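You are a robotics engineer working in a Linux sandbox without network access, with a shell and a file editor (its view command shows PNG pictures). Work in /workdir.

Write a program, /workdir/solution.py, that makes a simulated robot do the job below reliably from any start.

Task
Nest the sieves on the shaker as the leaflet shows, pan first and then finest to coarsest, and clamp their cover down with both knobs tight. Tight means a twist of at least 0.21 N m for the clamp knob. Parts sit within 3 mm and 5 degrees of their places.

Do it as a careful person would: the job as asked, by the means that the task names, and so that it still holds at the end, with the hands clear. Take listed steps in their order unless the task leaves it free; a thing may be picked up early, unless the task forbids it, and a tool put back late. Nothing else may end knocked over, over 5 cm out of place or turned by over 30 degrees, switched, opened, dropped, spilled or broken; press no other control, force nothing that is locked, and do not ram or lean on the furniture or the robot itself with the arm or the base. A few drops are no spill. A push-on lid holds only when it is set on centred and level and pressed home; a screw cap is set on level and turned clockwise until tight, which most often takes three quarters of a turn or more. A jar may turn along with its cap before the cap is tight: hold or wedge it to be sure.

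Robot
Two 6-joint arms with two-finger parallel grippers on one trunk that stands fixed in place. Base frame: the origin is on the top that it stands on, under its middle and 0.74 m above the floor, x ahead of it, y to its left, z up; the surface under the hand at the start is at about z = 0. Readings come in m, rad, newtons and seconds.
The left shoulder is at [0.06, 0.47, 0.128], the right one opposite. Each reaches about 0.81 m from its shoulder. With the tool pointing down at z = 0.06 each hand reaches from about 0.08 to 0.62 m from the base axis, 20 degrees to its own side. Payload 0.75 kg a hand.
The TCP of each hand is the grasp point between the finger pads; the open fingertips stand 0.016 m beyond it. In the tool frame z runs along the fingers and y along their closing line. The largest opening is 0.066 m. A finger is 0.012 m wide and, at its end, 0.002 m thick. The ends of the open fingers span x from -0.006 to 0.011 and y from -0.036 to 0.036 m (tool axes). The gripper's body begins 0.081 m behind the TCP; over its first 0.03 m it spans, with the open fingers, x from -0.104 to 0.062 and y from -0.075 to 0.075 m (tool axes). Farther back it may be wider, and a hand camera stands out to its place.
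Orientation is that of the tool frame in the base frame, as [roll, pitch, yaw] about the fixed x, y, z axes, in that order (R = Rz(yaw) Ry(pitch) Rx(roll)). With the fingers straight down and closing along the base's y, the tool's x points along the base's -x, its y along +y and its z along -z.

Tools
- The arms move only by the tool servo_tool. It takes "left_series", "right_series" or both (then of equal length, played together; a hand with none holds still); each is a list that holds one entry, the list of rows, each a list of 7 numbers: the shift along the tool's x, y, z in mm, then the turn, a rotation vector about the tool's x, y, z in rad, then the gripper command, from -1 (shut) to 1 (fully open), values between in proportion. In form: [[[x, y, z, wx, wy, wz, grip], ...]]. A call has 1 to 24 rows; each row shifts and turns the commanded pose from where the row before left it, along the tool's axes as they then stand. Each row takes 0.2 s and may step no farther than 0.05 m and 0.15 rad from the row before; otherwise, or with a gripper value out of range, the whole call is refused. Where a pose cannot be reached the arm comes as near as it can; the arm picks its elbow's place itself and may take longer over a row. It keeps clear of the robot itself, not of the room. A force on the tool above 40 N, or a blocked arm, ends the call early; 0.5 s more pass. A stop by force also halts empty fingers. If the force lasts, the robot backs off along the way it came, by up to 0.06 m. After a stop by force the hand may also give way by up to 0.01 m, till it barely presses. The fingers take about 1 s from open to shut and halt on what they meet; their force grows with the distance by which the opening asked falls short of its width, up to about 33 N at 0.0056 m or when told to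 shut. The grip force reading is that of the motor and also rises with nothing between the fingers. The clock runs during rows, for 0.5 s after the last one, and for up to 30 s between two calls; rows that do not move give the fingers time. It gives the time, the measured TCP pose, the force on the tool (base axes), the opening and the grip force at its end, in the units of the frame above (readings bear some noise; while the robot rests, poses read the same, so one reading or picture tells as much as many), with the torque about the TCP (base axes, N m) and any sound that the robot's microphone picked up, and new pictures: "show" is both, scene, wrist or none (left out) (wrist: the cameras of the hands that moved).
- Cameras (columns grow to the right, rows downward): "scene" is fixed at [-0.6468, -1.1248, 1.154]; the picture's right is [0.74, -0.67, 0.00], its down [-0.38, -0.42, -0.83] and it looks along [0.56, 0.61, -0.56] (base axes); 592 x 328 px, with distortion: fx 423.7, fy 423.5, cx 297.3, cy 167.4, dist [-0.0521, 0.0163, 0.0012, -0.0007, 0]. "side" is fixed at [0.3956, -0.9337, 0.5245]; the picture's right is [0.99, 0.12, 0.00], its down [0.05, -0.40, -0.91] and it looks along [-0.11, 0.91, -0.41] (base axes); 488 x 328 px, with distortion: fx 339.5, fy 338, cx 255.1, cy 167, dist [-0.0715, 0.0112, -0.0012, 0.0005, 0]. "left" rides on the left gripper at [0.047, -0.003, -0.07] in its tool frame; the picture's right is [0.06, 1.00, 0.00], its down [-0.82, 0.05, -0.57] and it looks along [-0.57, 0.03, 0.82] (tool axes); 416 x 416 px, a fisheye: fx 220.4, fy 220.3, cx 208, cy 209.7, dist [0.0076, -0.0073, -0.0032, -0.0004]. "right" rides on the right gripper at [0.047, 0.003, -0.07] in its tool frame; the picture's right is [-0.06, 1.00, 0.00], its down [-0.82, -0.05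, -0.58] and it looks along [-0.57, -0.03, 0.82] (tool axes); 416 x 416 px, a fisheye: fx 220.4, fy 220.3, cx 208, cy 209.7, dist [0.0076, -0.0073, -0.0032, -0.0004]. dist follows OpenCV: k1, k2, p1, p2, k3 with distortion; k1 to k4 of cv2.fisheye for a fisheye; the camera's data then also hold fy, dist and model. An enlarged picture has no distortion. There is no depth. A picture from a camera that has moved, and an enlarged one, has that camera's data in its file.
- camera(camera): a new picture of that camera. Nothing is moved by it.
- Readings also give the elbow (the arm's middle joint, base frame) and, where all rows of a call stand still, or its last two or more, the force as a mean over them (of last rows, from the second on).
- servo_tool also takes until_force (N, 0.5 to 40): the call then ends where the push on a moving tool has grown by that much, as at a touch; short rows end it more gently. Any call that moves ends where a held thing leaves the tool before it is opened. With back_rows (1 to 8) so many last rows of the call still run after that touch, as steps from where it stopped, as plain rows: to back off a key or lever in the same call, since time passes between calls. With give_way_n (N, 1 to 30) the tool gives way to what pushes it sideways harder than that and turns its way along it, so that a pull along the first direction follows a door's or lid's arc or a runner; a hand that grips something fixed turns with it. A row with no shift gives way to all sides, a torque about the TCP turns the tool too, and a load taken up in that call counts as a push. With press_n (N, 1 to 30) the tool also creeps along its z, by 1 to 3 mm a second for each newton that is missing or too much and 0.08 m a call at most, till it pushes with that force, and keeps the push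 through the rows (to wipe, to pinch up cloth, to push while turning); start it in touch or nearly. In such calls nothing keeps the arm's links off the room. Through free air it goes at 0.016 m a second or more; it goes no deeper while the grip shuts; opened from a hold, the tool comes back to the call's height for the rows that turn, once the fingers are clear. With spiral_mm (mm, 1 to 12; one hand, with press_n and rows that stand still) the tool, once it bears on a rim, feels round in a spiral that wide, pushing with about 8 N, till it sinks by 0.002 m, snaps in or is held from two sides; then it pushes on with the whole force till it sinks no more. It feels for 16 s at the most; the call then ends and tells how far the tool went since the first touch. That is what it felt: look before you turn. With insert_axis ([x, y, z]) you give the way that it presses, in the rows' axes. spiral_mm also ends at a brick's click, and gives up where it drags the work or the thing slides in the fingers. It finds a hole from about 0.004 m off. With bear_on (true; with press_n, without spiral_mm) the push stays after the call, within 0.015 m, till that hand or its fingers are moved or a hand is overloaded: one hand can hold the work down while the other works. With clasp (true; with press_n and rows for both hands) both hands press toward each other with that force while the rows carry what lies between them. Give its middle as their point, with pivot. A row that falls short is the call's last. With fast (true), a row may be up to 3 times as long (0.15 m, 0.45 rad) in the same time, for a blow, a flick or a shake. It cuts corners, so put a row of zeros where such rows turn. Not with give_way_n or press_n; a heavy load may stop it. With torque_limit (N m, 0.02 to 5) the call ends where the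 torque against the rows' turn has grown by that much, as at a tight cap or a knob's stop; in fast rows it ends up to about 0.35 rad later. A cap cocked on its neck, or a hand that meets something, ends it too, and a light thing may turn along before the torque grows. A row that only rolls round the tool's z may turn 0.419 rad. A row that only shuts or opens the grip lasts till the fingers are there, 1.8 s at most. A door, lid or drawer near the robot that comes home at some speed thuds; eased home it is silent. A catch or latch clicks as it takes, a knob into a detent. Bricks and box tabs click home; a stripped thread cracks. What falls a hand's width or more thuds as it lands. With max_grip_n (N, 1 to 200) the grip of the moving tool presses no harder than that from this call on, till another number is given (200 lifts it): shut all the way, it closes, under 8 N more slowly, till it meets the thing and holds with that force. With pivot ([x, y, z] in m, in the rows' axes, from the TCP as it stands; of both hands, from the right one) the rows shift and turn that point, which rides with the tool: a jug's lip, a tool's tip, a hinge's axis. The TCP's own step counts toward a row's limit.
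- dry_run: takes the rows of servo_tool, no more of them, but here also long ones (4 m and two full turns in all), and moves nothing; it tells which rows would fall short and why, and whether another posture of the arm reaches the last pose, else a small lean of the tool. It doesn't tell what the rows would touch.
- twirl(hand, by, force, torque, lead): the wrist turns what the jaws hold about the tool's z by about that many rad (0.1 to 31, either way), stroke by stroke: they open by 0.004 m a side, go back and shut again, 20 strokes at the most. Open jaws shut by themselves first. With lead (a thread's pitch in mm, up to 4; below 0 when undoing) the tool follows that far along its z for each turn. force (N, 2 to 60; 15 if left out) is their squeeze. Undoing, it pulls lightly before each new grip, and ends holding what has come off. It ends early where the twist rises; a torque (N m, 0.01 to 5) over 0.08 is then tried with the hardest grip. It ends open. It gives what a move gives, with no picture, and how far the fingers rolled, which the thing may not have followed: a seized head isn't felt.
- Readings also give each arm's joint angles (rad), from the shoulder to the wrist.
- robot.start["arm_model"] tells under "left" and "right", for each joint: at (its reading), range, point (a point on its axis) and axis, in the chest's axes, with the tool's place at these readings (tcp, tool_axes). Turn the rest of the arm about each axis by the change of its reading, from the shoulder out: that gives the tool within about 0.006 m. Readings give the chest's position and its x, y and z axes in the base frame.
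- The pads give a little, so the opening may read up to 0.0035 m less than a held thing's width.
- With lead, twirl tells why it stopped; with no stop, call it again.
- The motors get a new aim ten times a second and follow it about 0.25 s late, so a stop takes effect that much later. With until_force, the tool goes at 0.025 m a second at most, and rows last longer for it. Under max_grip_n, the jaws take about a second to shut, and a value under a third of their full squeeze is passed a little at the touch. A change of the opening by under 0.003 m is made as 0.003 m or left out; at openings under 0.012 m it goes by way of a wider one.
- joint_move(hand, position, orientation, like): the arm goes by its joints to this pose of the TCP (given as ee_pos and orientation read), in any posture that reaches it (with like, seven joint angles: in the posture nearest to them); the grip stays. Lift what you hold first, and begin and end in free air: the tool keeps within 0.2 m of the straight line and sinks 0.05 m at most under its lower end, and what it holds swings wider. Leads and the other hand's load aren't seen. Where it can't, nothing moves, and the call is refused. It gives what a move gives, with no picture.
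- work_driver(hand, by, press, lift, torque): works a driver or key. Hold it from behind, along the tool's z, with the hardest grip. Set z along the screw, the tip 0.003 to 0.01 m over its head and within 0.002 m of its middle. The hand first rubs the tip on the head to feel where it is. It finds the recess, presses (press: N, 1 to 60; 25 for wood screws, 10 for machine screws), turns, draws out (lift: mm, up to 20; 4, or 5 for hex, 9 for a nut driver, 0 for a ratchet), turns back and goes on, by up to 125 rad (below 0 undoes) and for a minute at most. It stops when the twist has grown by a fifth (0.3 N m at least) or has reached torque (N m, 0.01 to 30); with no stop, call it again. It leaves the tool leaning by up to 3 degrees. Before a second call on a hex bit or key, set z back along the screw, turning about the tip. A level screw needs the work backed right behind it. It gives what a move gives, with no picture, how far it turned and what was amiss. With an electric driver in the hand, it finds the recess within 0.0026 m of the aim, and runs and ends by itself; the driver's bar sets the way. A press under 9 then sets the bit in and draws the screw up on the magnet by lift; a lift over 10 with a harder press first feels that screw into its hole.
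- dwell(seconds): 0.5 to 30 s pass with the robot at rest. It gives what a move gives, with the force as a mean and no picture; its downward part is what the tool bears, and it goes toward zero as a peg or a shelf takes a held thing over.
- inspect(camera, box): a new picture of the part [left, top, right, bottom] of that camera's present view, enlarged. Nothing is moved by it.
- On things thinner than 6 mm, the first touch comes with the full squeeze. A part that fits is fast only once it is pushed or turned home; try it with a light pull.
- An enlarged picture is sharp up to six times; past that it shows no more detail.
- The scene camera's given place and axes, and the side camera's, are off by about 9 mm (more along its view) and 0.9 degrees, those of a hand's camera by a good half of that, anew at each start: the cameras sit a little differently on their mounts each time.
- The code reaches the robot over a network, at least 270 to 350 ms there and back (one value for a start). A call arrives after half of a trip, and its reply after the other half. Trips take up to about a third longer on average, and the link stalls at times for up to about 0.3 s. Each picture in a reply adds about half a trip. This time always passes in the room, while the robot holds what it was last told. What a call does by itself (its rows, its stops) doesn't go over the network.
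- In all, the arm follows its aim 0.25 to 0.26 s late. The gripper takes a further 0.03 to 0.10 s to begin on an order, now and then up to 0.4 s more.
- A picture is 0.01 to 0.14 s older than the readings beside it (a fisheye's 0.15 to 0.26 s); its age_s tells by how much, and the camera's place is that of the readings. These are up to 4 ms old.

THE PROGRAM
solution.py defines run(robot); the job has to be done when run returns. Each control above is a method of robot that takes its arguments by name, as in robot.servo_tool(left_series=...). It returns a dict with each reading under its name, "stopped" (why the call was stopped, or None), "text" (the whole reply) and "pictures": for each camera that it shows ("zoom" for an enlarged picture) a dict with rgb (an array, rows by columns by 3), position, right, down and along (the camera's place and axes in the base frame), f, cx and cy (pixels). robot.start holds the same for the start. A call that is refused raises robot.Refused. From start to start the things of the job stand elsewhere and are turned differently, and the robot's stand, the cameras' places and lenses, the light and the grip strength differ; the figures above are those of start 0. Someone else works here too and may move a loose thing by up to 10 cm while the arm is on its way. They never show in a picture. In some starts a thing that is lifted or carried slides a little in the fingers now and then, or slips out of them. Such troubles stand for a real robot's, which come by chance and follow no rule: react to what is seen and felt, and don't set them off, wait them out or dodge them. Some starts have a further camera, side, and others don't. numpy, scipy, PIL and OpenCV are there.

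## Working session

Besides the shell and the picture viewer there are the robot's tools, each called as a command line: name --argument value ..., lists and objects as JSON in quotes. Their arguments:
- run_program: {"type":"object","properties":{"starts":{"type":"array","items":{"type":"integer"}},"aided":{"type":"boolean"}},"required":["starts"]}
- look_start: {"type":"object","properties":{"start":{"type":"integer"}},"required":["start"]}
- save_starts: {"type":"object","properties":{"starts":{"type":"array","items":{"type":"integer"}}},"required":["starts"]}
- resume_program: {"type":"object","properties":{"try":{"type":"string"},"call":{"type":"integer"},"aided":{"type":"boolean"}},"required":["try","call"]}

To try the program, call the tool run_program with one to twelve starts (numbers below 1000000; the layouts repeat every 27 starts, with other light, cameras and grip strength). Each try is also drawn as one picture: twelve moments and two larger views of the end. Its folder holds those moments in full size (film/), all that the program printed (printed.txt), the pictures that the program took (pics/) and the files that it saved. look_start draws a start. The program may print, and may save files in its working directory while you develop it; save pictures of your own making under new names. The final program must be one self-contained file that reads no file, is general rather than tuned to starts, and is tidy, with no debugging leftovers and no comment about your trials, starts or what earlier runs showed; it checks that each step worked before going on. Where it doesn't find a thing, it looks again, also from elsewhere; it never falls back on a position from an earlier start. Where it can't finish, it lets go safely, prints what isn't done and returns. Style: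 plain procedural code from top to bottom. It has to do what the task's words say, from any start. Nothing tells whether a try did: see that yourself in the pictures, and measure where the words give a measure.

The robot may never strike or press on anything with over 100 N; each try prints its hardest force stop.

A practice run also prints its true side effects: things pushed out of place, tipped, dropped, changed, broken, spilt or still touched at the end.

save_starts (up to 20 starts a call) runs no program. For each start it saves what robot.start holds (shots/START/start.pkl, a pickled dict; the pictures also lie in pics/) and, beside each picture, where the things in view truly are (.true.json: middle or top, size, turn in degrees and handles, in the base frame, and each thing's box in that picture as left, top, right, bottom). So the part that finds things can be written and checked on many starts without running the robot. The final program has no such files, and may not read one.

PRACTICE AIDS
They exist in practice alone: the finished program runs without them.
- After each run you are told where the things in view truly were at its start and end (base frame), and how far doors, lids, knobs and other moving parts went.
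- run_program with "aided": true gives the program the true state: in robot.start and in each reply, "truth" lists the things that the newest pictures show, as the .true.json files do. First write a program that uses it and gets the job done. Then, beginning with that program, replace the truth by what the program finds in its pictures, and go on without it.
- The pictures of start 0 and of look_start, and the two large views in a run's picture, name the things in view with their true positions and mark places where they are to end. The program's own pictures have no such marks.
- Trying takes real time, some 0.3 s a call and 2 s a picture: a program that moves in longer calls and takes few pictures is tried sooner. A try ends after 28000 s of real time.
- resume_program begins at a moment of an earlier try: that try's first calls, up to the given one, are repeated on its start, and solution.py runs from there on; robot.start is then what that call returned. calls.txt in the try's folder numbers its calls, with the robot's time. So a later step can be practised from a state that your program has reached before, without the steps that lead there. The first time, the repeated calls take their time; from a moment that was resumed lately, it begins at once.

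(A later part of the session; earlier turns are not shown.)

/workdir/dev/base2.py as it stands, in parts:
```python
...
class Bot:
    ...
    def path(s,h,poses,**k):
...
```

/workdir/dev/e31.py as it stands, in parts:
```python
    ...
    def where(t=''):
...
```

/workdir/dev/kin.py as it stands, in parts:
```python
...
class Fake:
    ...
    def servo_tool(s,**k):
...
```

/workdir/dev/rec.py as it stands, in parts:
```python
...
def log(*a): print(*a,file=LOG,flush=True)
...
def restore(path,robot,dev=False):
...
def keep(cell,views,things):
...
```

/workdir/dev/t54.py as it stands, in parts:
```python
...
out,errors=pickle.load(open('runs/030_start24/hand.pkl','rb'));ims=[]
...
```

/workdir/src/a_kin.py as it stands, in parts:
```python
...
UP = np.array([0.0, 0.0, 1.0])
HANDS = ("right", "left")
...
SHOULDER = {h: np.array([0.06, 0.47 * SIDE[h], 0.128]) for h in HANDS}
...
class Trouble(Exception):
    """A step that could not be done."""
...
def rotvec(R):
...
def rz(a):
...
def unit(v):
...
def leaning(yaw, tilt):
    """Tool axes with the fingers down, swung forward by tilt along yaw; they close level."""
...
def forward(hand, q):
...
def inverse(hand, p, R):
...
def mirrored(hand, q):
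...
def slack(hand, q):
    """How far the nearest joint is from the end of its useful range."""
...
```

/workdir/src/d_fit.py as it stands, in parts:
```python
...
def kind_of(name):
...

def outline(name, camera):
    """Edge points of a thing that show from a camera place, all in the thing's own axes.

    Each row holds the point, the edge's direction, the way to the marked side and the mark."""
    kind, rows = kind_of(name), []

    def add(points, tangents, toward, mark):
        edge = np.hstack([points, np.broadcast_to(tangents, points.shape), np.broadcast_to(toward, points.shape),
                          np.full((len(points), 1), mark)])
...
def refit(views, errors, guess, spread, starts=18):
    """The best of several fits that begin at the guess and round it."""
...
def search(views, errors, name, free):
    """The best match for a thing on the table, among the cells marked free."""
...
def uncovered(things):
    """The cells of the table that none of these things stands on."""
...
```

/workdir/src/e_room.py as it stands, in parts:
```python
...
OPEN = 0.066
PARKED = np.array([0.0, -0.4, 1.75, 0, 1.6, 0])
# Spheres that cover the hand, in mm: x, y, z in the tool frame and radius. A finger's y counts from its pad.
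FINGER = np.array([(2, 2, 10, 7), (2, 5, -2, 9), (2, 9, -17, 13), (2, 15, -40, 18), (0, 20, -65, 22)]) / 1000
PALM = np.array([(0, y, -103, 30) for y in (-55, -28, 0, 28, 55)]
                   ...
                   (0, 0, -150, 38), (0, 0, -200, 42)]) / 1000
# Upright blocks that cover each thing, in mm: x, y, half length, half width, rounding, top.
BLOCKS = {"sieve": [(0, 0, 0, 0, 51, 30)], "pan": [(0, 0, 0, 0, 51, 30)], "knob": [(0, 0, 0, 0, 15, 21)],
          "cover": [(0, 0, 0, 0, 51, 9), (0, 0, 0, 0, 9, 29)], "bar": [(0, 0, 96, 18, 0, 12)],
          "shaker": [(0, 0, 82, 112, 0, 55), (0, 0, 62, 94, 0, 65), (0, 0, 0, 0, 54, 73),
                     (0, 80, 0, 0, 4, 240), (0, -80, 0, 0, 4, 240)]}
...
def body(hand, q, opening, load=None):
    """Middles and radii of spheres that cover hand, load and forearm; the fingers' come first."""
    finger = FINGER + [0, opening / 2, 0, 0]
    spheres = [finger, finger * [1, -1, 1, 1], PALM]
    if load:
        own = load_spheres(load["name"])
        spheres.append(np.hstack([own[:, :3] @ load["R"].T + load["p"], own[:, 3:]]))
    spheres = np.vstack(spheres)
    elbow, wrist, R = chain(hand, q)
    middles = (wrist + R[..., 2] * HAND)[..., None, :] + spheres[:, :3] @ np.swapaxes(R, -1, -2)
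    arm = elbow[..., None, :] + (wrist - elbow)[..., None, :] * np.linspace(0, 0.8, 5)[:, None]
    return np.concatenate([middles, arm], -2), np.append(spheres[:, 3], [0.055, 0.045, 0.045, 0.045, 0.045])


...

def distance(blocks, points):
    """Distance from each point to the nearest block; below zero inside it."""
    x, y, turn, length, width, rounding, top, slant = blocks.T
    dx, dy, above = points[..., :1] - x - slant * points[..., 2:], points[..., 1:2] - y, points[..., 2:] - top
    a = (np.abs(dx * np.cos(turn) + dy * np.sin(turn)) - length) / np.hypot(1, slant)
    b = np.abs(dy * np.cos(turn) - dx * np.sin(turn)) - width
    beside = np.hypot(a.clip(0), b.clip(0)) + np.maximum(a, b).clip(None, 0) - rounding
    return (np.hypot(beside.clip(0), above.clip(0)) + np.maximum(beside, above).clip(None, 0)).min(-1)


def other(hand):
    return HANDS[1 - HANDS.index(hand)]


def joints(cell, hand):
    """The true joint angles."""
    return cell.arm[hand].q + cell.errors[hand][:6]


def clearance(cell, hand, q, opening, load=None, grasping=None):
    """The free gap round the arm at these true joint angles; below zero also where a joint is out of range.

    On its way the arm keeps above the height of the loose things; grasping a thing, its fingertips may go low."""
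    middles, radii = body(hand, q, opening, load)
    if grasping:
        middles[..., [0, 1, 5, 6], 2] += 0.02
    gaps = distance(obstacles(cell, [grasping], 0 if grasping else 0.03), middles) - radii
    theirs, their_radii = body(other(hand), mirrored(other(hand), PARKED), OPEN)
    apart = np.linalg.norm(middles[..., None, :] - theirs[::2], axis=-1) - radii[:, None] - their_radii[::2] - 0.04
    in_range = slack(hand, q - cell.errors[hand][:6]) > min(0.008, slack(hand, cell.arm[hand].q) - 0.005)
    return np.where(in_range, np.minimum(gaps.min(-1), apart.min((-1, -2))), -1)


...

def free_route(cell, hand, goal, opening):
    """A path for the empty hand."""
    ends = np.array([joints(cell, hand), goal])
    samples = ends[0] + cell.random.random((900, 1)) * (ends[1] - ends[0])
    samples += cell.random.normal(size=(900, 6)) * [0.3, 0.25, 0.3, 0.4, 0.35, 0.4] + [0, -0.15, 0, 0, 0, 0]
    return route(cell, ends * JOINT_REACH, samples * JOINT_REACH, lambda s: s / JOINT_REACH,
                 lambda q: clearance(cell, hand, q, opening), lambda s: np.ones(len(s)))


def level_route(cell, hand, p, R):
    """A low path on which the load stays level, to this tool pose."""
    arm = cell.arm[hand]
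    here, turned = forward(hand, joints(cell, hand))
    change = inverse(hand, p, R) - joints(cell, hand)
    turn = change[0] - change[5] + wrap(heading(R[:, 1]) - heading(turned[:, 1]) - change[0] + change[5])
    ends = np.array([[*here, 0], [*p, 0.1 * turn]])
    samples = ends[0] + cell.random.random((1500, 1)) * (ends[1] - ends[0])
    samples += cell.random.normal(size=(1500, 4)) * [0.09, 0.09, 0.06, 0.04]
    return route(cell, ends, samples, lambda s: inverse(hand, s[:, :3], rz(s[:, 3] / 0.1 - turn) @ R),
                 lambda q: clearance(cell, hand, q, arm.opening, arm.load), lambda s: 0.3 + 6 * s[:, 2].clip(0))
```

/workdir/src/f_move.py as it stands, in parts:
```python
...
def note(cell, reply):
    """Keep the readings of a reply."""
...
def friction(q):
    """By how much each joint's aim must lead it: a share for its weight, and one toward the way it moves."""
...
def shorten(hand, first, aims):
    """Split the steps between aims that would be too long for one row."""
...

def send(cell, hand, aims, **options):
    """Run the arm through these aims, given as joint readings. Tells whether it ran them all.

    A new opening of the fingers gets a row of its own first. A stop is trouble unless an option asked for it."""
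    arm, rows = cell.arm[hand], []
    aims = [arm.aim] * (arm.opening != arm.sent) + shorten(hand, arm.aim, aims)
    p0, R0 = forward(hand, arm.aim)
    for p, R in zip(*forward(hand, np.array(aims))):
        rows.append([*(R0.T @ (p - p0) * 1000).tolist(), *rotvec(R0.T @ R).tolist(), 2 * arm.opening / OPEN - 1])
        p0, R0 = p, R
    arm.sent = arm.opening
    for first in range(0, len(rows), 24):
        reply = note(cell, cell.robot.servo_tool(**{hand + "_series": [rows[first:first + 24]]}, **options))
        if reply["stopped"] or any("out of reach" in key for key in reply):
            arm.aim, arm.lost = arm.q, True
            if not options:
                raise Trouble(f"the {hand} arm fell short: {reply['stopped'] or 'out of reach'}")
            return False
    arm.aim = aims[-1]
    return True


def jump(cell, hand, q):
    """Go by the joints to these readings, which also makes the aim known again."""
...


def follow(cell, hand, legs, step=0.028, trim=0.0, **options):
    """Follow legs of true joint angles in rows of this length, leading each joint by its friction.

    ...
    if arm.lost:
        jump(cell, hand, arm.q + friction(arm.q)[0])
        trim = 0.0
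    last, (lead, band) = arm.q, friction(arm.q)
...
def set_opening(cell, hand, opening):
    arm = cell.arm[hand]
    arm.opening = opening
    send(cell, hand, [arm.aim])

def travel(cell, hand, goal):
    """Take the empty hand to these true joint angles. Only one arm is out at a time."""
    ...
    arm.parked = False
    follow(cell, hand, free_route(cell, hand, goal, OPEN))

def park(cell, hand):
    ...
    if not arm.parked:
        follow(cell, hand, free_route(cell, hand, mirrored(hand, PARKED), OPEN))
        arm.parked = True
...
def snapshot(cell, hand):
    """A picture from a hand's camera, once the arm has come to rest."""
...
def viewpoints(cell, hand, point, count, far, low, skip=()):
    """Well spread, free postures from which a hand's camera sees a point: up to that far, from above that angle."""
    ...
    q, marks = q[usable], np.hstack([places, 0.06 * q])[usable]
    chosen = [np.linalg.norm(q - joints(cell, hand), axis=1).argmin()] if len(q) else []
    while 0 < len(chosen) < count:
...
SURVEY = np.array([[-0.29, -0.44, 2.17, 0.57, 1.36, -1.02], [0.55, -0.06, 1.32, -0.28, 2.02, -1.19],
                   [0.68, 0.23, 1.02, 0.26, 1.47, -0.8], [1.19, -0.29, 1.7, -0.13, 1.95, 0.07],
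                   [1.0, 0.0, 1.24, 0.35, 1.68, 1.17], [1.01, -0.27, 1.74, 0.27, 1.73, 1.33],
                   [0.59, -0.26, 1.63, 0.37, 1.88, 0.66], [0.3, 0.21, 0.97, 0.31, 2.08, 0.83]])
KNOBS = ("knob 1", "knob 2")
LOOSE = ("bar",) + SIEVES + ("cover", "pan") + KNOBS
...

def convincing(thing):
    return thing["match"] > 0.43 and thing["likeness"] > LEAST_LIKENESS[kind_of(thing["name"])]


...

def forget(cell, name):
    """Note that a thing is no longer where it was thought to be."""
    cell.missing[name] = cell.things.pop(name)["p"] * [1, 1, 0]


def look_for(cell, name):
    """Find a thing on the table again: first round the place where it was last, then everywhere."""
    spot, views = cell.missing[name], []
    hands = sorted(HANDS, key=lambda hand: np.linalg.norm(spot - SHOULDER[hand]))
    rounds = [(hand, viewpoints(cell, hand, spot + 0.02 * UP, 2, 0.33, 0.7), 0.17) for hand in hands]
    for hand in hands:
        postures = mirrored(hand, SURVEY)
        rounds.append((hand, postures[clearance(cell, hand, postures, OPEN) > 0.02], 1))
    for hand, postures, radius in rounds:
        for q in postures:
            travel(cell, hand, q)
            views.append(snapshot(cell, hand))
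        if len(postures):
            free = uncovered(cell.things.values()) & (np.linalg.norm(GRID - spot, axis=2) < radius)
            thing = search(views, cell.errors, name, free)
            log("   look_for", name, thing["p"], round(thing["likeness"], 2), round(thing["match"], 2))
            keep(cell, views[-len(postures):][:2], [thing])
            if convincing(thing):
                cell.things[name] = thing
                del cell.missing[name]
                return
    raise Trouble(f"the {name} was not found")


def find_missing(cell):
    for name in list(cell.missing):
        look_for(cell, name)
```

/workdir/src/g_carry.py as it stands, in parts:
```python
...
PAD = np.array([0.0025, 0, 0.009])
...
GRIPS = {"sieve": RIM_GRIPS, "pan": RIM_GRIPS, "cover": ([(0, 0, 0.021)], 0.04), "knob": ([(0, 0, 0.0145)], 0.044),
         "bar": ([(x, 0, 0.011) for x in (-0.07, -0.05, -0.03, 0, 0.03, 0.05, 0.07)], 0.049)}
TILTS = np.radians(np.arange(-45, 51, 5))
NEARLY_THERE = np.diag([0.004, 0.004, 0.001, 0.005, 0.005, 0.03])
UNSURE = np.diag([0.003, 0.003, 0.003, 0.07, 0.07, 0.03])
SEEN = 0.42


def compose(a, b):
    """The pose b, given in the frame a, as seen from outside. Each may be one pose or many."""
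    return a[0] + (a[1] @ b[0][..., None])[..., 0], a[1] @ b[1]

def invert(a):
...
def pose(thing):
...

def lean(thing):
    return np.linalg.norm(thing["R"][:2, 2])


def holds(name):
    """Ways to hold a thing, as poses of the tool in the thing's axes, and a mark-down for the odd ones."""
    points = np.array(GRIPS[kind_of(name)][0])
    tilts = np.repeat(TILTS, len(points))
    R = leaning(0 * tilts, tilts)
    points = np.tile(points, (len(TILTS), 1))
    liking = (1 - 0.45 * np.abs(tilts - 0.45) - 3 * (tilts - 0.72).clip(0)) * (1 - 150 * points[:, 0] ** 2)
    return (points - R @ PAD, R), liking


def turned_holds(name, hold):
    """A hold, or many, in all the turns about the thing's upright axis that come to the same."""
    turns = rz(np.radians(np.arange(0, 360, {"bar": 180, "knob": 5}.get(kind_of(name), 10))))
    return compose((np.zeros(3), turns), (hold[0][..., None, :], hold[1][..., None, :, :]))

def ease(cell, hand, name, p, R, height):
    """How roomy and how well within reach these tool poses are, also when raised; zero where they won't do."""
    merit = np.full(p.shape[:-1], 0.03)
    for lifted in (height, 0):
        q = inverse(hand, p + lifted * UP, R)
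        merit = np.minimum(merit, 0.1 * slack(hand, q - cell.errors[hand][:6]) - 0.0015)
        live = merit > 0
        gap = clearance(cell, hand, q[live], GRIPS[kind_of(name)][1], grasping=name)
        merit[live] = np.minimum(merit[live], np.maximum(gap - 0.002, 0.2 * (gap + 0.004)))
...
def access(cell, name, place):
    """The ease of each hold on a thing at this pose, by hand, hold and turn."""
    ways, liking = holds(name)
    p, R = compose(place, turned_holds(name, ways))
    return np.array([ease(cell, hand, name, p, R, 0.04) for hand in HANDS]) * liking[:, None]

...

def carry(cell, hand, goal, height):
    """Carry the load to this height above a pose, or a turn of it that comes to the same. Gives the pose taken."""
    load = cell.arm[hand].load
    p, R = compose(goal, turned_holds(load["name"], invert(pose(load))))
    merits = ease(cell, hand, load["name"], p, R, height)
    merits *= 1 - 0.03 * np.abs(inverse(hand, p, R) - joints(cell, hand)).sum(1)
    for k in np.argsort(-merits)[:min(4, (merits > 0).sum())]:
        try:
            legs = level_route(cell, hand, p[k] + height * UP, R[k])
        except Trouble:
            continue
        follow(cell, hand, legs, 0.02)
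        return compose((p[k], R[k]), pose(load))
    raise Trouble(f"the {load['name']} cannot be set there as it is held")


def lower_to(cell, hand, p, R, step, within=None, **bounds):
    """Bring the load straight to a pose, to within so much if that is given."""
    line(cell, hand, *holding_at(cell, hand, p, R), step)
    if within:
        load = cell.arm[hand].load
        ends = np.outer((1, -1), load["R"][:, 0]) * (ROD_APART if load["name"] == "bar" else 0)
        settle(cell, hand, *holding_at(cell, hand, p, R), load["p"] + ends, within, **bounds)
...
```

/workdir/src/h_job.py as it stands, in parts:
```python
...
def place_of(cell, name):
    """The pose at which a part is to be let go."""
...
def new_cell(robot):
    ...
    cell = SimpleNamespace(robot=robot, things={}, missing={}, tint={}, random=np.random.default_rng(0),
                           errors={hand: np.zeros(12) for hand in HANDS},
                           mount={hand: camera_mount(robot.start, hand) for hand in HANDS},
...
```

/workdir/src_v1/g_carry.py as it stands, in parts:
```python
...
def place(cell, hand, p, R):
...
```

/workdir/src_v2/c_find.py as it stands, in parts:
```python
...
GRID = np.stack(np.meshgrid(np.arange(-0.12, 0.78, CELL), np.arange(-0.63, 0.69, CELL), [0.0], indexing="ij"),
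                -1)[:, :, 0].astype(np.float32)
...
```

View /workdir/v/a.png

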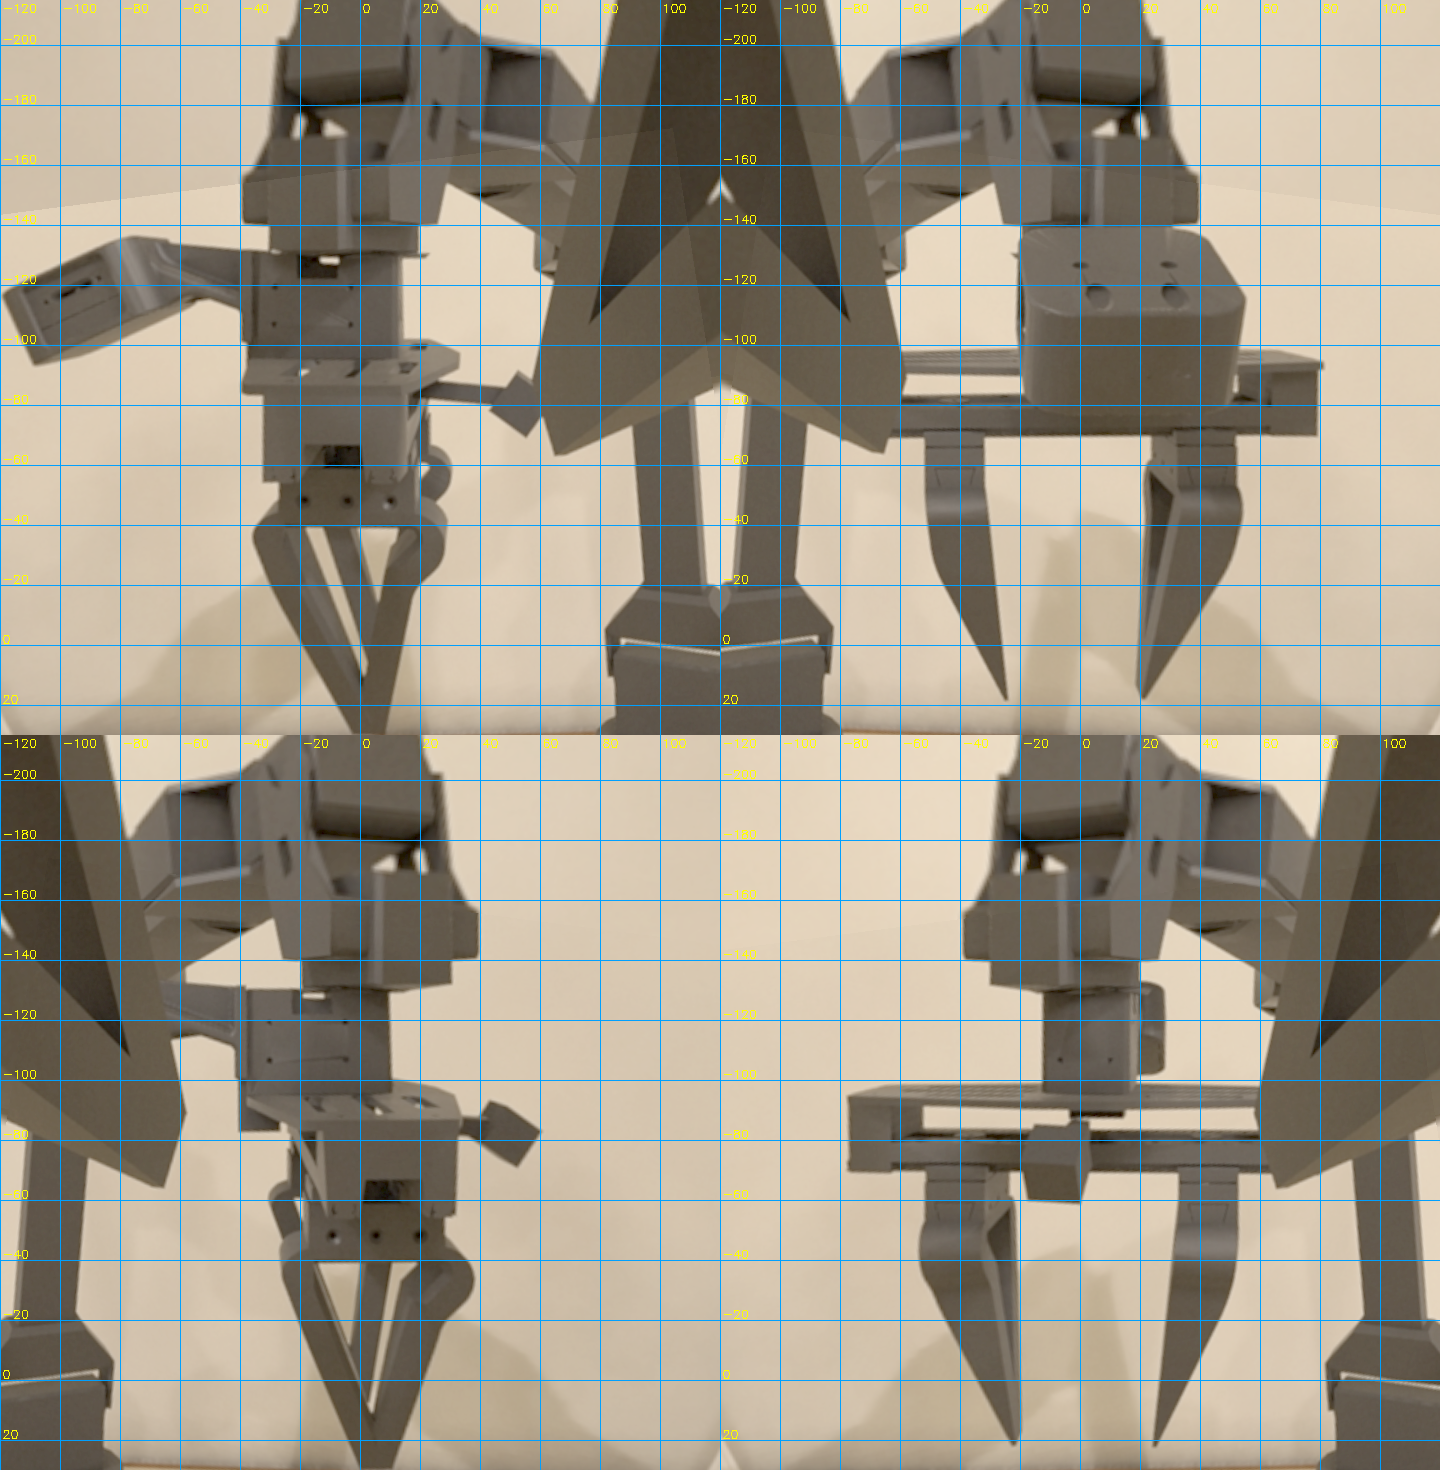

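```bash
cd /workdir; cp -r src src_v3; python - <<'E'
import re
s=open('src/e_room.py').read()
a=s.index('FINGER = np.array');b=s.index('# Upright blocks')
s=s[:a]+'''FINGER = np.array([(2, 2, 11, 5.5)] + [(1.5 + side * x, y, z, r) for x, y, z, r in (
    (4.5, 5, 2, 6.5), (7, 8, -9, 9), (10, 11, -24, 12.5), (14, 13, -42, 15), (10, 15, -62, 17)) for side in (1, -1)]) / 1000
PALM = np.array([(x, y, -85, 18) for x in (-10, 10) for y in (-58, -35, -12, 12, 35, 58)]
                + [(50, 0, -79, 15), (-98, -9, -113, 25), (-98, 9, -113, 25), (-66, 0, -120, 26), (-14, 0, -114, 33),
                   (0, 0, -150, 44), (0, 0, -175, 42), (0, 0, -200, 45)]) / 1000
# Those that cover the forearm: how far from the elbow, how far along the wrist's pitch axis, and radius.
ARM = np.array([(along, 0, 52) for along in (0, 45, 90, 125, 160)]
               + [(along, side, 35) for along in (200, 230, 260) for side in (-27, 27)]) / 1000
'''+s[b:]
s=s.replace('[(0, 0, 82, 112, 0, 55), (0, 0, 62, 94, 0, 65)','[(0, 0, 80, 110, 0, 49), (0, 0, 62, 94, 0, 65)')
s=s.replace('''    finger = FINGER + [0, opening / 2, 0, 0]
    spheres = [finger, finger * [1, -1, 1, 1], PALM]
''','''    finger = FINGER + [0, opening / 2, 0, 0]
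    spheres = [np.hstack([finger, finger * [1, -1, 1, 1]]).reshape(-1, 4), PALM]
''')
s=s.replace('''    arm = elbow[..., None, :] + (wrist - elbow)[..., None, :] * np.linspace(0, 0.8, 5)[:, None]
    return np.concatenate([middles, arm], -2), np.append(spheres[:, 3], [0.055, 0.045, 0.045, 0.045, 0.045])
''','''    axes = np.stack([unit(wrist - elbow), (R @ rz(-q[..., 5]))[..., 1]], -2)
    return np.concatenate([middles, elbow[..., None, :] + ARM[:, :2] @ axes], -2), np.append(spheres[:, 3], ARM[:, 2])
''')
s=s.replace("the fingers' come first","the fingertips' come first")
a=s.index('def distance(');b=s.index('def other(')
s=s[:a]+'''def distance(blocks, points):
    """Distance from each point to the nearest block, up to 0.15 m; below zero inside it."""
    px, py, pz = np.ascontiguousarray(points.reshape(-1, 3).T)
    nearest = np.full(len(px), 0.15)
    for x, y, turn, length, width, rounding, top, slant in blocks:
        reach = np.hypot(length, width) + rounding + 0.15 + slant * top
        near = np.flatnonzero((pz - top < nearest) & (np.abs(px - x) < reach) & (np.abs(py - y) < reach))
        dx, dy, above = px[near] - x - slant * pz[near], py[near] - y, pz[near] - top
        a = (np.abs(dx * np.cos(turn) + dy * np.sin(turn)) - length) / np.hypot(1, slant)
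        b = np.abs(dy * np.cos(turn) - dx * np.sin(turn)) - width
        nearest[near] = np.minimum(nearest[near], outside(outside(a, b) - rounding, above))
    return nearest.reshape(points.shape[:-1])


def outside(a, b):
    """The distance from a corner, given the distances from its two faces."""
    return np.where((a > 0) & (b > 0), np.sqrt(a * a + b * b), np.maximum(a, b))


'''+s[b:]
s=s.replace('''        middles[..., [0, 1, 5, 6], 2] += 0.02
''','''        middles[..., :10, 2] += 0.02
''')
s=s.replace('''    theirs, their_radii = body(other(hand), mirrored(other(hand), PARKED), OPEN)
    apart = np.linalg.norm(middles[..., None, :] - theirs[::2], axis=-1) - radii[:, None] - their_radii[::2] - 0.04
    in_range = slack(hand, q - cell.errors[hand][:6]) > min(0.008, slack(hand, cell.arm[hand].q) - 0.005)
    return np.where(in_range, np.minimum(gaps.min(-1), apart.min((-1, -2))), -1)
''','''    theirs = body(other(hand), mirrored(other(hand), PARKED), OPEN)[0]
    low, high = theirs.min(0) - 0.08, theirs.max(0) + 0.08
    apart = np.maximum(low - middles, middles - high).max(-1) - radii
    in_range = slack(hand, q - cell.errors[hand][:6]) > min(0.008, slack(hand, cell.arm[hand].q) - 0.005)
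    return np.where(in_range, np.minimum(gaps - cell.caution * (radii > 0.03), apart).min(-1), -1)
''')
open('src/e_room.py','w').write(s)
E
python dev/t54.py 0,1,2,4 1; python - <<'E'
exec(open('/workdir/dev/env.py').read())
t=body('right',PARKED,OPEN)[0];print(t.min(0),t.max(0))
E
```

```text
[ 0.0333 -0.2967 -0.1249] 0.0441
[-0.2958 -0.0377 -0.125 ] 0.0441
[-0.0391  0.2949 -0.1247] 0.0441
[ 0.2948  0.0314 -0.124 ] 0.0441
[-0.002 -0.528  0.286] [ 0.4035 -0.412   0.4935]
```

View /workdir/v/a.png

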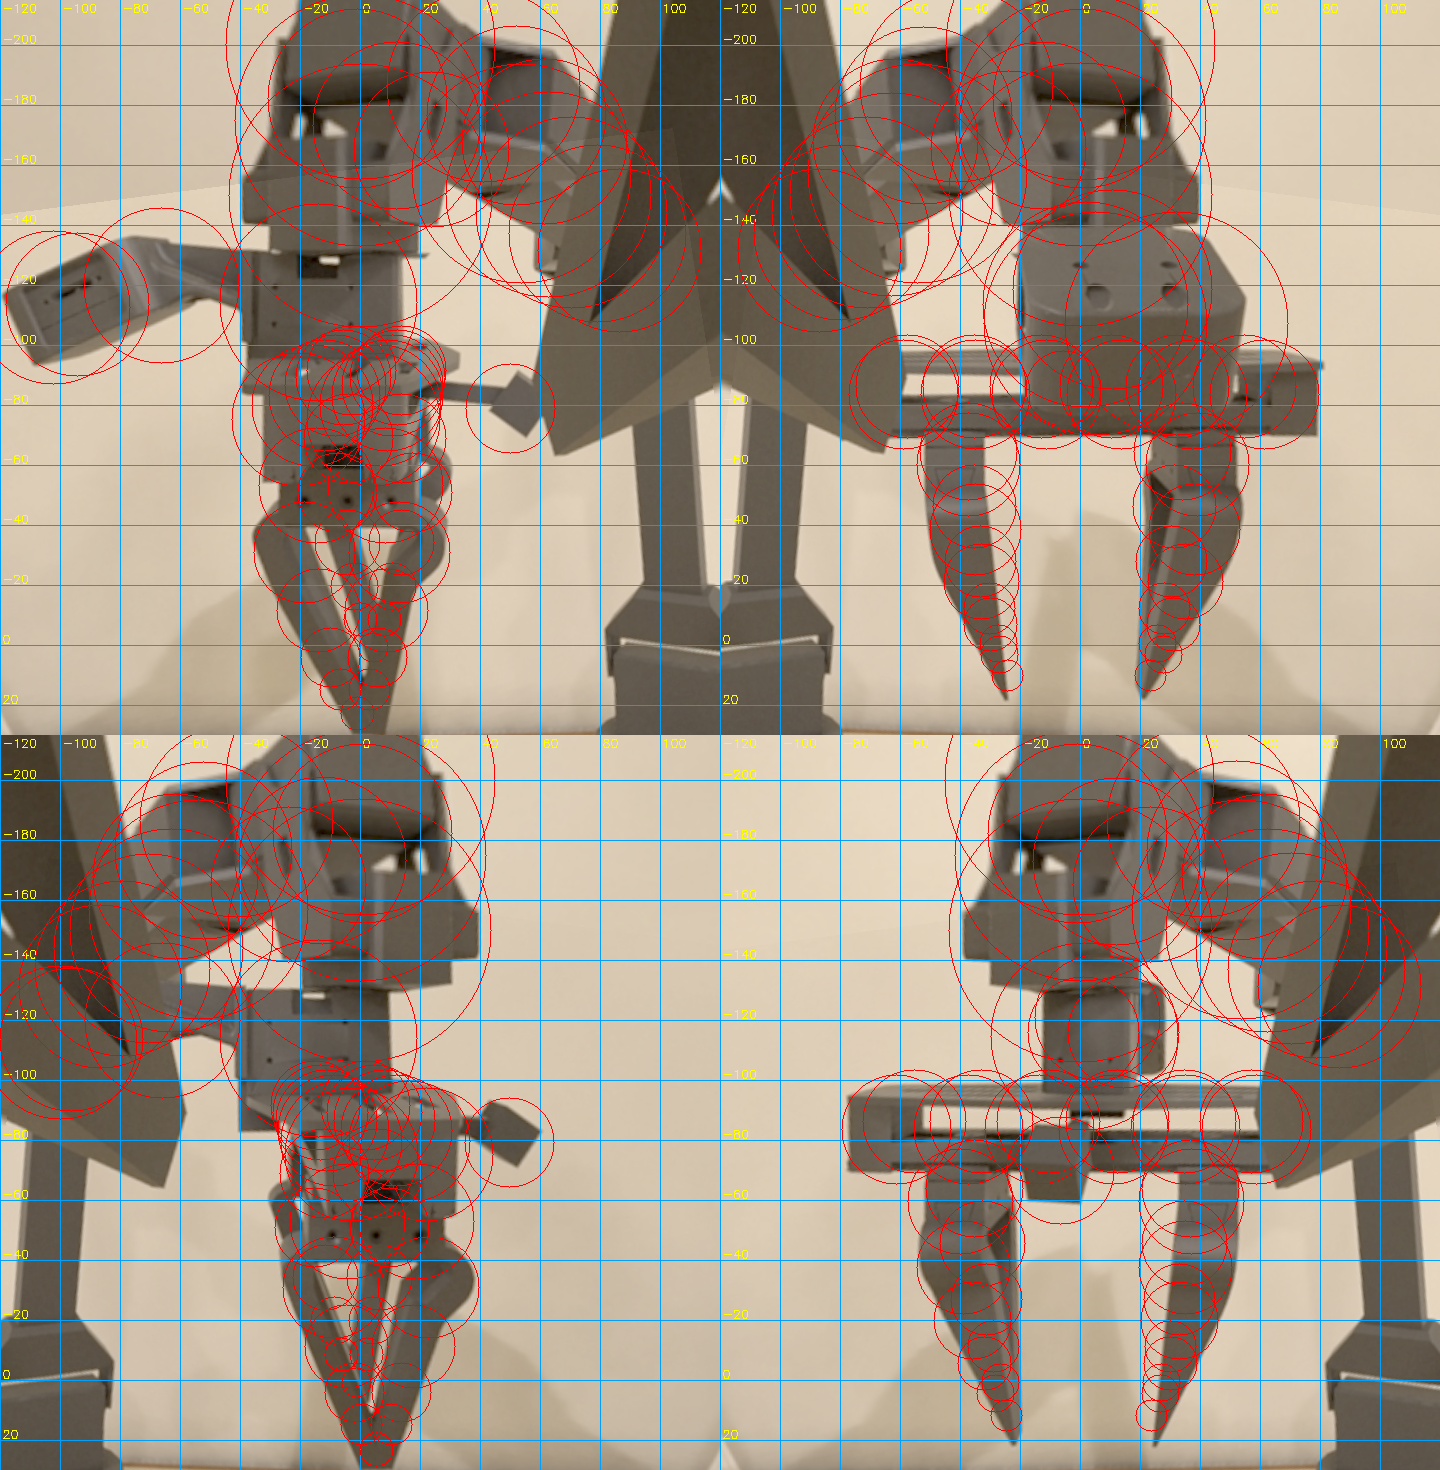

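```bash
cd /workdir; cat > /tmp/t.py <<'E'
import re,glob,numpy as np
np.set_printoptions(precision=1,suppress=True)
V=lambda s:np.array(s.split(),float)
rows=[]
for d in sorted(glob.glob('/workdir/runs/02[6-9]_*')):
    try: t=open(d+'/log.txt').read()
    except: continue
    t='\n'.join(l for l in t.split('\n') if not l.startswith('      k'))
    for m in re.finditer(r'   bar \[(.*?)\].*\n   above \[(.*?)\]\n   down \[(.*?)\]\n((?:(?!   on ).*\n){1,4})   on \[(.*?)\]',t):
        s,a,dn,on=V(m[1]),V(m[2]),V(m[3]),V(m[5]);print(d[-11:],'shift',s,'above',a,'down',dn,'spiral' if 'spiral' in m[4] else '      ','on',on,'hole',s+on);rows.append([*s,*(s+on)])
r=np.array(rows);r=r[r[:,5]<-5]
for k in(0,0.3,0.5,0.7,1): print(k,np.sqrt(((r[:,3:5]-k*r[:,:2])**2).mean(0)).round(2).tolist(),(r[:,5]-k*r[:,2]).mean().round(2),(r[:,5]-k*r[:,2]).std().round(2))
E
python /tmp/t.py
```

```text
/027_start1 shift [-0.6  0.4 -2.1] above [-0.3 -0.6  4.3] down [ 1.9  1.4 -0.2] spiral on [  1.9   1.2 -10. ] hole [  1.3   1.6 -12.1]
/027_start1 shift [-1.3  1.   1.8] above [-0.4 -0.   5.3] down [  0.1  -0.8 -10.5]        on [  0.5  -0.2 -10.8] hole [-0.8  0.8 -9. ]
029_start12 shift [ 1.3  3.  -2.2] above [-0.3  0.6  5. ] down [ 1.1 -0.5 -9.9]        on [  0.9   0.2 -10. ] hole [  2.2   3.2 -12.2]
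029_start12 shift [ 0.2 -2.   0.6] above [ 0.1 -0.1  5.2] down [ 1.3 -0.7 -9.7]        on [  1.3  -1.1 -10.1] hole [ 1.5 -3.1 -9.5]
029_start13 shift [-1.   0.2 -0.4] above [-0.8 -0.4  3.9] down [ 0.4  1.1 -9.3]        on [ 0.2  0.6 -9.5] hole [-0.8  0.8 -9.9]
029_start13 shift [-0.2 -0.3  0.8] above [ 0.4 -0.7  3.4] down [-0.2  0.6 -5.8] spiral on [ 0.7  0.9 -9.9] hole [ 0.5  0.6 -9.1]
029_start17 shift [ 1.9  0.2 -1.1] above [ 0.4 -0.   4.8] down [-0.4 -0.1  0.7] spiral on [-1.4 -0.5 -9.8] hole [  0.5  -0.3 -10.9]
029_start17 shift [ 3.  -2.1 -2.7] above [-0.6  0.2  4.5] down [ 2.4 -3.5  4.2] spiral on [-2.9  2.6 -6.9] hole [ 0.1  0.5 -9.6]
029_start17 shift [ 3.  -1.8 -2.7] above [-0.1 -0.2  5.1] down [ 2.2 -1.8  5.2] spiral on [-2.9  2.4 -6.6] hole [ 0.1  0.6 -9.3]
029_start17 shift [ 3.4 -1.9 -3. ] above [-0.5  0.4  5.1] down [ 1.1 -1.7  5.3] spiral on [-3.2  2.5 -6.6] hole [ 0.2  0.6 -9.6]
029_start19 shift [ 1.2  1.  -1.6] above [0.2 0.  2.6] down [-0.6 -0.2 -8.8]        on [-1.2 -0.1 -9.1] hole [  0.    0.9 -10.7]
029_start19 shift [1.3 0.6 0.2] above [-0.5  0.4  3.7] down [ 0.7 -0.9 -9.9]        on [ -0.2  -0.3 -10. ] hole [ 1.1  0.3 -9.8]
/029_start2 shift [ 0.2 -0.6 -2.5] above [-0.4 -0.6  3.3] down [ 0.7  0.6 -6.9]        on [ 0.7  1.2 -8.3] hole [  0.9   0.6 -10.8]
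/029_start2 shift [ 0.1 -0.7 -0.5] above [0.3 0.  2.7] down [-0.1  0.5 -7.8]        on [ 0.   0.9 -7.6] hole [ 0.1  0.2 -8.1]
029_start24 shift [-0.2  1.8 -1.3] above [0.5 0.3 3. ] down [ 0.6 -0.5 -9. ]        on [ 0.5 -0.6 -9.1] hole [  0.3   1.2 -10.4]
029_start26 shift [-0.2  1.3 -1.2] above [ 0.4 -0.2  5.1] down [-0.1 -0.4 -3.8] spiral on [ 0.8  0.1 -9.7] hole [  0.6   1.4 -10.9]
029_start26 shift [-0.1  1.9 -1.4] above [ 0.5 -0.6  5.8] down [-0.1 -0.9 -9.2]        on [ 0.4 -1.1 -9.2] hole [  0.3   0.8 -10.6]
/029_start3 shift [-0.1 -0.3 -0.8] above [-0.   0.2  4.6] down [ 0.3 -0.  -4.5] spiral on [  0.9   0.5 -10. ] hole [  0.8   0.2 -10.8]
/029_start3 shift [-0.1 -2.3 -3. ] above [-0.1 -1.7  4. ] down [-1.4 -0.5  4.3] spiral on [ 0.3  2.5 -7.2] hole [  0.2   0.2 -10.2]
/029_start3 shift [-0.5 -0.8 -0.2] above [-1.   1.4  3.5] down [ 4.4 -5.   0.5] spiral on [ 0.9  1.1 -9.3] hole [ 0.4  0.3 -9.5]
/029_start8 shift [ 0.9  1.4 -1.4] above [0.2 0.3 3.9] down [1.2 0.3 1. ] spiral on [-0.1 -1.3 -9.1] hole [  0.8   0.1 -10.5]
/029_start8 shift [ 0.3  0.9 -1.7] above [0.2 0.3 5.1] down [ 0.6 -0.9 -9. ]        on [ 0.8 -0.8 -8.6] hole [  1.1   0.1 -10.3]
/029_start8 shift [ 0.8  1.6 -0.1] above [-0.6 -0.1  2.2] down [  0.1  -1.1 -10. ]        on [-0.2 -1.  -9.9] hole [  0.6   0.6 -10. ]
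/029_start9 shift [-1.1  0.2 -0.8] above [0.2 0.6 3. ] down [ 0.7 -0.2 -7.1]        on [ 0.2 -0.3 -7.6] hole [-0.9 -0.1 -8.4]
/029_start9 shift [-0.3  1.   0.6] above [-0.6 -0.5  3.2] down [ 0.7 -0.9  0.8] spiral on [  1.7  -0.5 -10.3] hole [ 1.4  0.5 -9.7]
0 [0.87, 1.12] -10.08 0.96
0.3 [0.83, 0.96] -9.76 0.87
0.5 [0.91, 0.95] -9.54 0.89
0.7 [1.05, 1.02] -9.33 0.99
1 [1.33, 1.24] -9.01 1.22
```

```bash
cd /workdir; python - <<'E'
def sub(f,a,b,n=1):
    s=open(f).read();assert s.count(a)>=1,(f,a);open(f,'w').write(s.replace(a,b) if n==0 else s.replace(a,b,n))
def span(f,a,b,new):
    s=open(f).read();i=s.index(a);j=s.index(b,i) if b else len(s);open(f,'w').write(s[:i]+new+s[j:])
E='src/e_room.py';F='src/f_move.py';G='src/g_carry.py';H='src/h_job.py'
span(E,'def free_route(','    ends = np.array([joints','''def moving_gap(cell, hand, q):
    """The free gap round the arm on its way, with its load or with open fingers."""
    arm = cell.arm[hand]
    return clearance(cell, hand, q, arm.width if arm.load else OPEN, arm.load)


def free_route(cell, hand, goal):
    """A path by the joints to these true angles."""
''')
sub(E,'lambda q: clearance(cell, hand, q, opening), lambda','lambda q: moving_gap(cell, hand, q), lambda')
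sub(E,'lambda q: clearance(cell, hand, q, arm.opening, arm.load), lambda','lambda q: moving_gap(cell, hand, q), lambda')
sub(E,'''    arm = cell.arm[hand]
    here, turned''','''    here, turned''')
sub(F,'free_route(cell, hand, goal, OPEN)','free_route(cell, hand, goal)')
sub(F,'mirrored(hand, PARKED), OPEN))','mirrored(hand, PARKED)))')
span(F,'def send(','def jump(','''def send(cell, hand, aims, strict=True, **options):
    """Run the arm through these aims, given as joint readings. Tells whether it ran them all.

    A new opening of the fingers gets a row of its own first. If strict, a stop is trouble."""
    arm, rows = cell.arm[hand], []
    aims = [arm.aim] * (arm.opening != arm.sent) + shorten(hand, arm.aim, aims)
    p0, R0 = forward(hand, arm.aim)
    for p, R in zip(*forward(hand, np.array(aims))):
        rows.append([*(R0.T @ (p - p0) * 1000).tolist(), *rotvec(R0.T @ R).tolist(), 2 * arm.opening / OPEN - 1])
        p0, R0 = p, R
    arm.sent = arm.opening
    for first in range(0, len(rows), 24):
        reply = note(cell, cell.robot.servo_tool(**{hand + "_series": [rows[first:first + 24]]}, **options))
        remarks = [key for key in reply if "out of reach" in key or "leant on" in key]
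        if any("leant on" in remark for remark in remarks):
            cell.caution = min(cell.caution + 0.005, 0.02)
        if reply["stopped"] or remarks:
            arm.aim, arm.lost = arm.q, True
            if strict:
                raise Trouble(f"the {hand} arm fell short: {reply['stopped'] or remarks[0]}")
            return False
    arm.aim = aims[-1]
    return True


''')
sub(F,'''def follow(cell''','''def relax(cell, hand):
    """Aim the arm at where it is."""
    jump(cell, hand, cell.arm[hand].q + friction(cell.arm[hand].q)[0])


def follow(cell''')
sub(F,'        jump(cell, hand, arm.q + friction(arm.q)[0])\n','        relax(cell, hand)\n')
sub(F,'''    arm.opening = opening
    send(cell, hand, [arm.aim])''','''    arm.opening = opening
    send(cell, hand, [arm.aim], strict=False)''')
span(F,'def forget(','def find_missing(','''def forget(cell, name):
    """Note that a thing is no longer where it was thought to be."""
    cell.missing[name] = cell.things.pop(name)


def look_round(cell, name, guess):
    """Measure a thing that is near this pose, from two sides. Gives None if it is not seen there."""
    views = []
    for hand in sorted(HANDS, key=lambda h: cell.arm[h].parked):
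        for q in viewpoints(cell, hand, guess["p"] + 0.01 * UP, 2 - len(views), 0.22, 0.5, [name]):
            travel(cell, hand, q)
            views.append(snapshot(cell, hand))
    seen = refit(views, cell.errors, guess, 2.5 * UNSURE, 60) if views else dict(guess, match=0)
    log("   round", name, ((seen["p"] - guess["p"]) * 1e3).round(1), "lean %.1f" % np.degrees(lean(seen)), round(seen["match"], 2))
    keep(cell, views, [seen])
    return seen if seen["match"] > SEEN else None


def look_on_table(cell, name, spot):
    """Find a thing on the table: first round a spot, then everywhere. Gives None if it is not found."""
    hands, views = sorted(HANDS, key=lambda hand: np.linalg.norm(spot - SHOULDER[hand])), []
    rounds = [(hand, viewpoints(cell, hand, spot + 0.02 * UP, 2, 0.33, 0.7), 0.17) for hand in hands]
    for hand in hands:
        postures = mirrored(hand, SURVEY)
        rounds.append((hand, postures[clearance(cell, hand, postures, OPEN) > 0.02], 1))
    for hand, postures, radius in rounds:
        for q in postures:
            travel(cell, hand, q)
            views.append(snapshot(cell, hand))
        if len(postures):
            free = uncovered(cell.things.values()) & (np.linalg.norm(GRID - spot, axis=2) < radius)
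            thing = search(views, cell.errors, name, free)
            log("   look_for", name, thing["p"], round(thing["likeness"], 2), round(thing["match"], 2))
            keep(cell, views[-len(postures):][:2], [thing])
            if convincing(thing):
                return thing
    return None


''')
span(F,'def find_missing(',None,'''def find_missing(cell):
    """Look again for each thing whose place is not known, also up on the shaker if it was last there."""
    for name, last in list(cell.missing.items()):
        thing = None
        if np.linalg.norm((last["p"] - cell.things["shaker"]["p"])[:2]) < 0.1 and last["p"][2] > 0.05:
            thing = look_round(cell, name, last)
        thing = thing or look_on_table(cell, name, last["p"] * [1, 1, 0])
        if not thing:
            raise Trouble(f"the {name} was not found")
        cell.things[name] = thing
        del cell.missing[name]
''')
sub(F,'''    chosen = [np.linalg.norm(q - joints(cell, hand), axis=1).argmin()] if len(q) else []''','''    chosen = [np.linalg.norm(q - joints(cell, hand), axis=1).argmin()] if len(q) and count else []''')
sub(G,'''NEARLY_THERE = np.diag([0.004, 0.004, 0.001, 0.005, 0.005, 0.03])
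UNSURE = np.diag([0.003, 0.003, 0.003, 0.07, 0.07, 0.03])
SEEN = 0.42
''','')
sub(F,'''

def convincing(''','''SEEN = 0.42
NEARLY_THERE = np.diag([0.004, 0.004, 0.001, 0.005, 0.005, 0.03])
UNSURE = np.diag([0.003, 0.003, 0.003, 0.07, 0.07, 0.03])


def convincing(''')
span(G,'def holds(','def turned_holds(','''def holds(name):
    """Ways to hold a thing: poses of the tool in its axes, how well each is liked, and which are steady.

    The others, the bar by an end or a knob askew, only serve to get a thing out of a cramped place."""
    ways = [(*point, tilt, 0) for point in GRIPS[kind_of(name)][0] for tilt in TILTS]
    if name in KNOBS:
        ways += [(0, 0, 0.0145 + 0.009 * abs(roll), tilt, roll) for roll in (-0.4, -0.22, 0.22, 0.4) for tilt in TILTS[7:18]]
    points, tilts, rolls = np.array(ways)[:, :3], *np.array(ways)[:, 3:].T
    R = Rotation.from_rotvec(np.outer(rolls, [1, 0, 0])).as_matrix() @ leaning(0 * tilts, tilts)
    liking = (1 - 0.45 * np.abs(tilts - 0.45) - 3 * (tilts - 0.72).clip(0)) * (1 - 150 * points[:, 0] ** 2 - abs(rolls))
    return (points - R @ PAD, R), liking, (np.abs(points[:, 0]) < 0.04) & (rolls == 0)


''')
sub(G,'''    for lifted in (height, 0):
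''','''    for lifted, opening in ((height, OPEN), (0, GRIPS[kind_of(name)][1])):
''')
sub(G,'q[live], GRIPS[kind_of(name)][1], grasping=name)','q[live], opening, grasping=name)')
sub(G,'''    ways, liking = holds(name)
    p, R = compose(place, turned_holds(name, ways))
''','''    ways, liking, steady = holds(name)
    p, R = compose(place, turned_holds(name, ways))
    if place[0][2] > 0.05:
        liking = liking * steady
''')
span(G,'def carry(','def lower_to(','''def carry(cell, hand, goal, height):
    """Carry the load to this height above a pose, or a turn of it that comes to the same. Gives the pose taken.

    It stays level on the way unless there is no such path."""
    load = cell.arm[hand].load
    p, R = compose(goal, turned_holds(load["name"], invert(pose(load))))
    merits = ease(cell, hand, load["name"], p, R, height)
    merits *= 1 - 0.03 * np.abs(inverse(hand, p, R) - joints(cell, hand)).sum(1)
    best = np.argsort(-merits)[:min(3, (merits > 0).sum())]
    for level, k in [(level, k) for level in (True, False) for k in best]:
        above = p[k] + height * UP, R[k]
        try:
            legs = level_route(cell, hand, *above) if level else free_route(cell, hand, inverse(hand, *above))
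        except Trouble:
            continue
        if not level: log("   not level")
        follow(cell, hand, legs, 0.02)
        return compose((p[k], R[k]), pose(load))
    raise Trouble(f"the {load['name']} cannot be set there as it is held")


''')
sub(G,'''def lean(thing):
    return np.linalg.norm(thing["R"][:2, 2])


''','')
sub('src/d_fit.py','''def outline(''','''def lean(thing):
    return np.linalg.norm(thing["R"][:2, 2])


def outline(''')
sub(H,'''errors={hand: np.zeros(12)''','''caution=0.0, errors={hand: np.zeros(12)''')
E
cat > dev/t48.py <<'E'
exec(open('/workdir/dev/env.py').read())
LAY=pickle.load(open('/workdir/dev/layouts.pkl','rb'));print(type(LAY),len(LAY))
if len(LAY)<27:
    LAY=dict(enumerate(LAY)) if isinstance(LAY,list) else LAY
    for s in (24,26):
        c=restore(f'runs/029_start{s}/cell_0.pkl',None);LAY[s]=c.things,c.leaflet
    pickle.dump(LAY,open('/workdir/dev/layouts.pkl','wb'))
for s in sorted(LAY):
    things,leaf=LAY[s]
    cell=SimpleNamespace(things={k:dict(v) for k,v in things.items()},leaflet=leaf,caution=0,errors={h:np.zeros(12) for h in HANDS},arm={h:SimpleNamespace(q=mirrored(h,PARKED)) for h in HANDS})
    later=SimpleNamespace(**dict(vars(cell),things={'shaker':things['shaker']}))
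    for name in('red','bar'): later.things[name]=dict(zip(('p','R'),place_of(cell,name)))
    o=[];t=time.process_time()
    for name in LOOSE:
        a=access(cell,name,pose(things[name]));st=holds(name)[2]
        L=later if name!='bar' else SimpleNamespace(**dict(vars(cell),things={k:later.things[k] for k in('shaker','red')}))
        b=access(L,name,pose(things[name]))
        if min(a[:,st].max(),b[:,st].max())<0.008:
            k,w,u=np.unravel_index(a.argmax(),a.shape);R=holds(name)[0][1][w]
            o.append('%s %s now %.1f (any %.1f %s tilt %d roll %d) later %.1f (%.1f)'%(name,(things[name]['p']-things['shaker']['p'])[:2].round(3),a[:,st].max()*1e3,a.max()*1e3,HANDS[k],np.degrees(np.arcsin(R[0,2])),np.degrees(np.arcsin(R[2,1])),b[:,st].max()*1e3,b.max()*1e3))
    print(s,things['shaker']['p'][:2].round(2),'cpu %.1f'%(time.process_time()-t),*['\n     '+x for x in o])
E
OMP_NUM_THREADS=1 python dev/t48.py
```

```text
<class 'dict'> 24
0 [0.45 0.04] cpu 0.6
1 [0.44 0.04] cpu 0.5
2 [0.43 0.04] cpu 0.5 
     bar [ 0.152 -0.045] now 2.6 (any 3.4 right tilt 40 roll 0) later 2.6 (3.4)
3 [0.44 0.08] cpu 0.5
4 [0.43 0.09] cpu 0.5 
     knob 2 [ 0.148 -0.039] now 0.9 (any 0.9 left tilt 35 roll 0) later 0.5 (0.5)
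5 [0.44 0.04] cpu 0.6
6 [0.43 0.04] cpu 0.6
7 [ 0.43 -0.  ] cpu 0.6
8 [ 0.44 -0.02] cpu 0.6
9 [0.44 0.09] cpu 0.8
10 [0.43 0.04] cpu 0.5
11 [0.43 0.04] cpu 0.6
12 [0.38 0.04] cpu 0.5 
     bar [-0.265 -0.016] now 5.2 (any 5.2 right tilt 40 roll 0) later 5.2 (5.6)
13 [ 0.33 -0.06] cpu 0.4 
     green [-0.333 -0.098] now 4.3 (any 4.3 right tilt 45 roll 0) later 4.3 (4.3) 
     knob 1 [-0.256  0.144] now 7.5 (any 7.5 left tilt 40 roll 0) later 12.1 (12.1) 
     knob 2 [0.118 0.093] now 6.5 (any 8.6 left tilt -4 roll -12) later 1.9 (8.6)
14 [0.43 0.04] cpu 0.6
15 [ 0.39 -0.01] cpu 0.6 
     bar [-0.137  0.052] now 7.4 (any 7.4 right tilt 25 roll 0) later 7.4 (7.4)
16 [0.44 0.04] cpu 0.6
17 [0.43 0.09] cpu 0.4
18 [0.44 0.04] cpu 0.5
19 [0.44 0.04] cpu 0.9
20 [0.44 0.04] cpu 0.7
21 [0.43 0.04] cpu 0.9
22 [0.44 0.04] cpu 0.7
23 [0.44 0.04] cpu 0.6
24 [0.43 0.05] cpu 0.6 
     knob 2 [0.098 0.024] now 0.0 (any 0.3 left tilt 0 roll -22) later 0.0 (0.3)
26 [0.43 0.04] cpu 0.5 
     knob 2 [ 0.164 -0.023] now 5.2 (any 6.9 left tilt 40 roll -12) later 3.8 (3.8)
```

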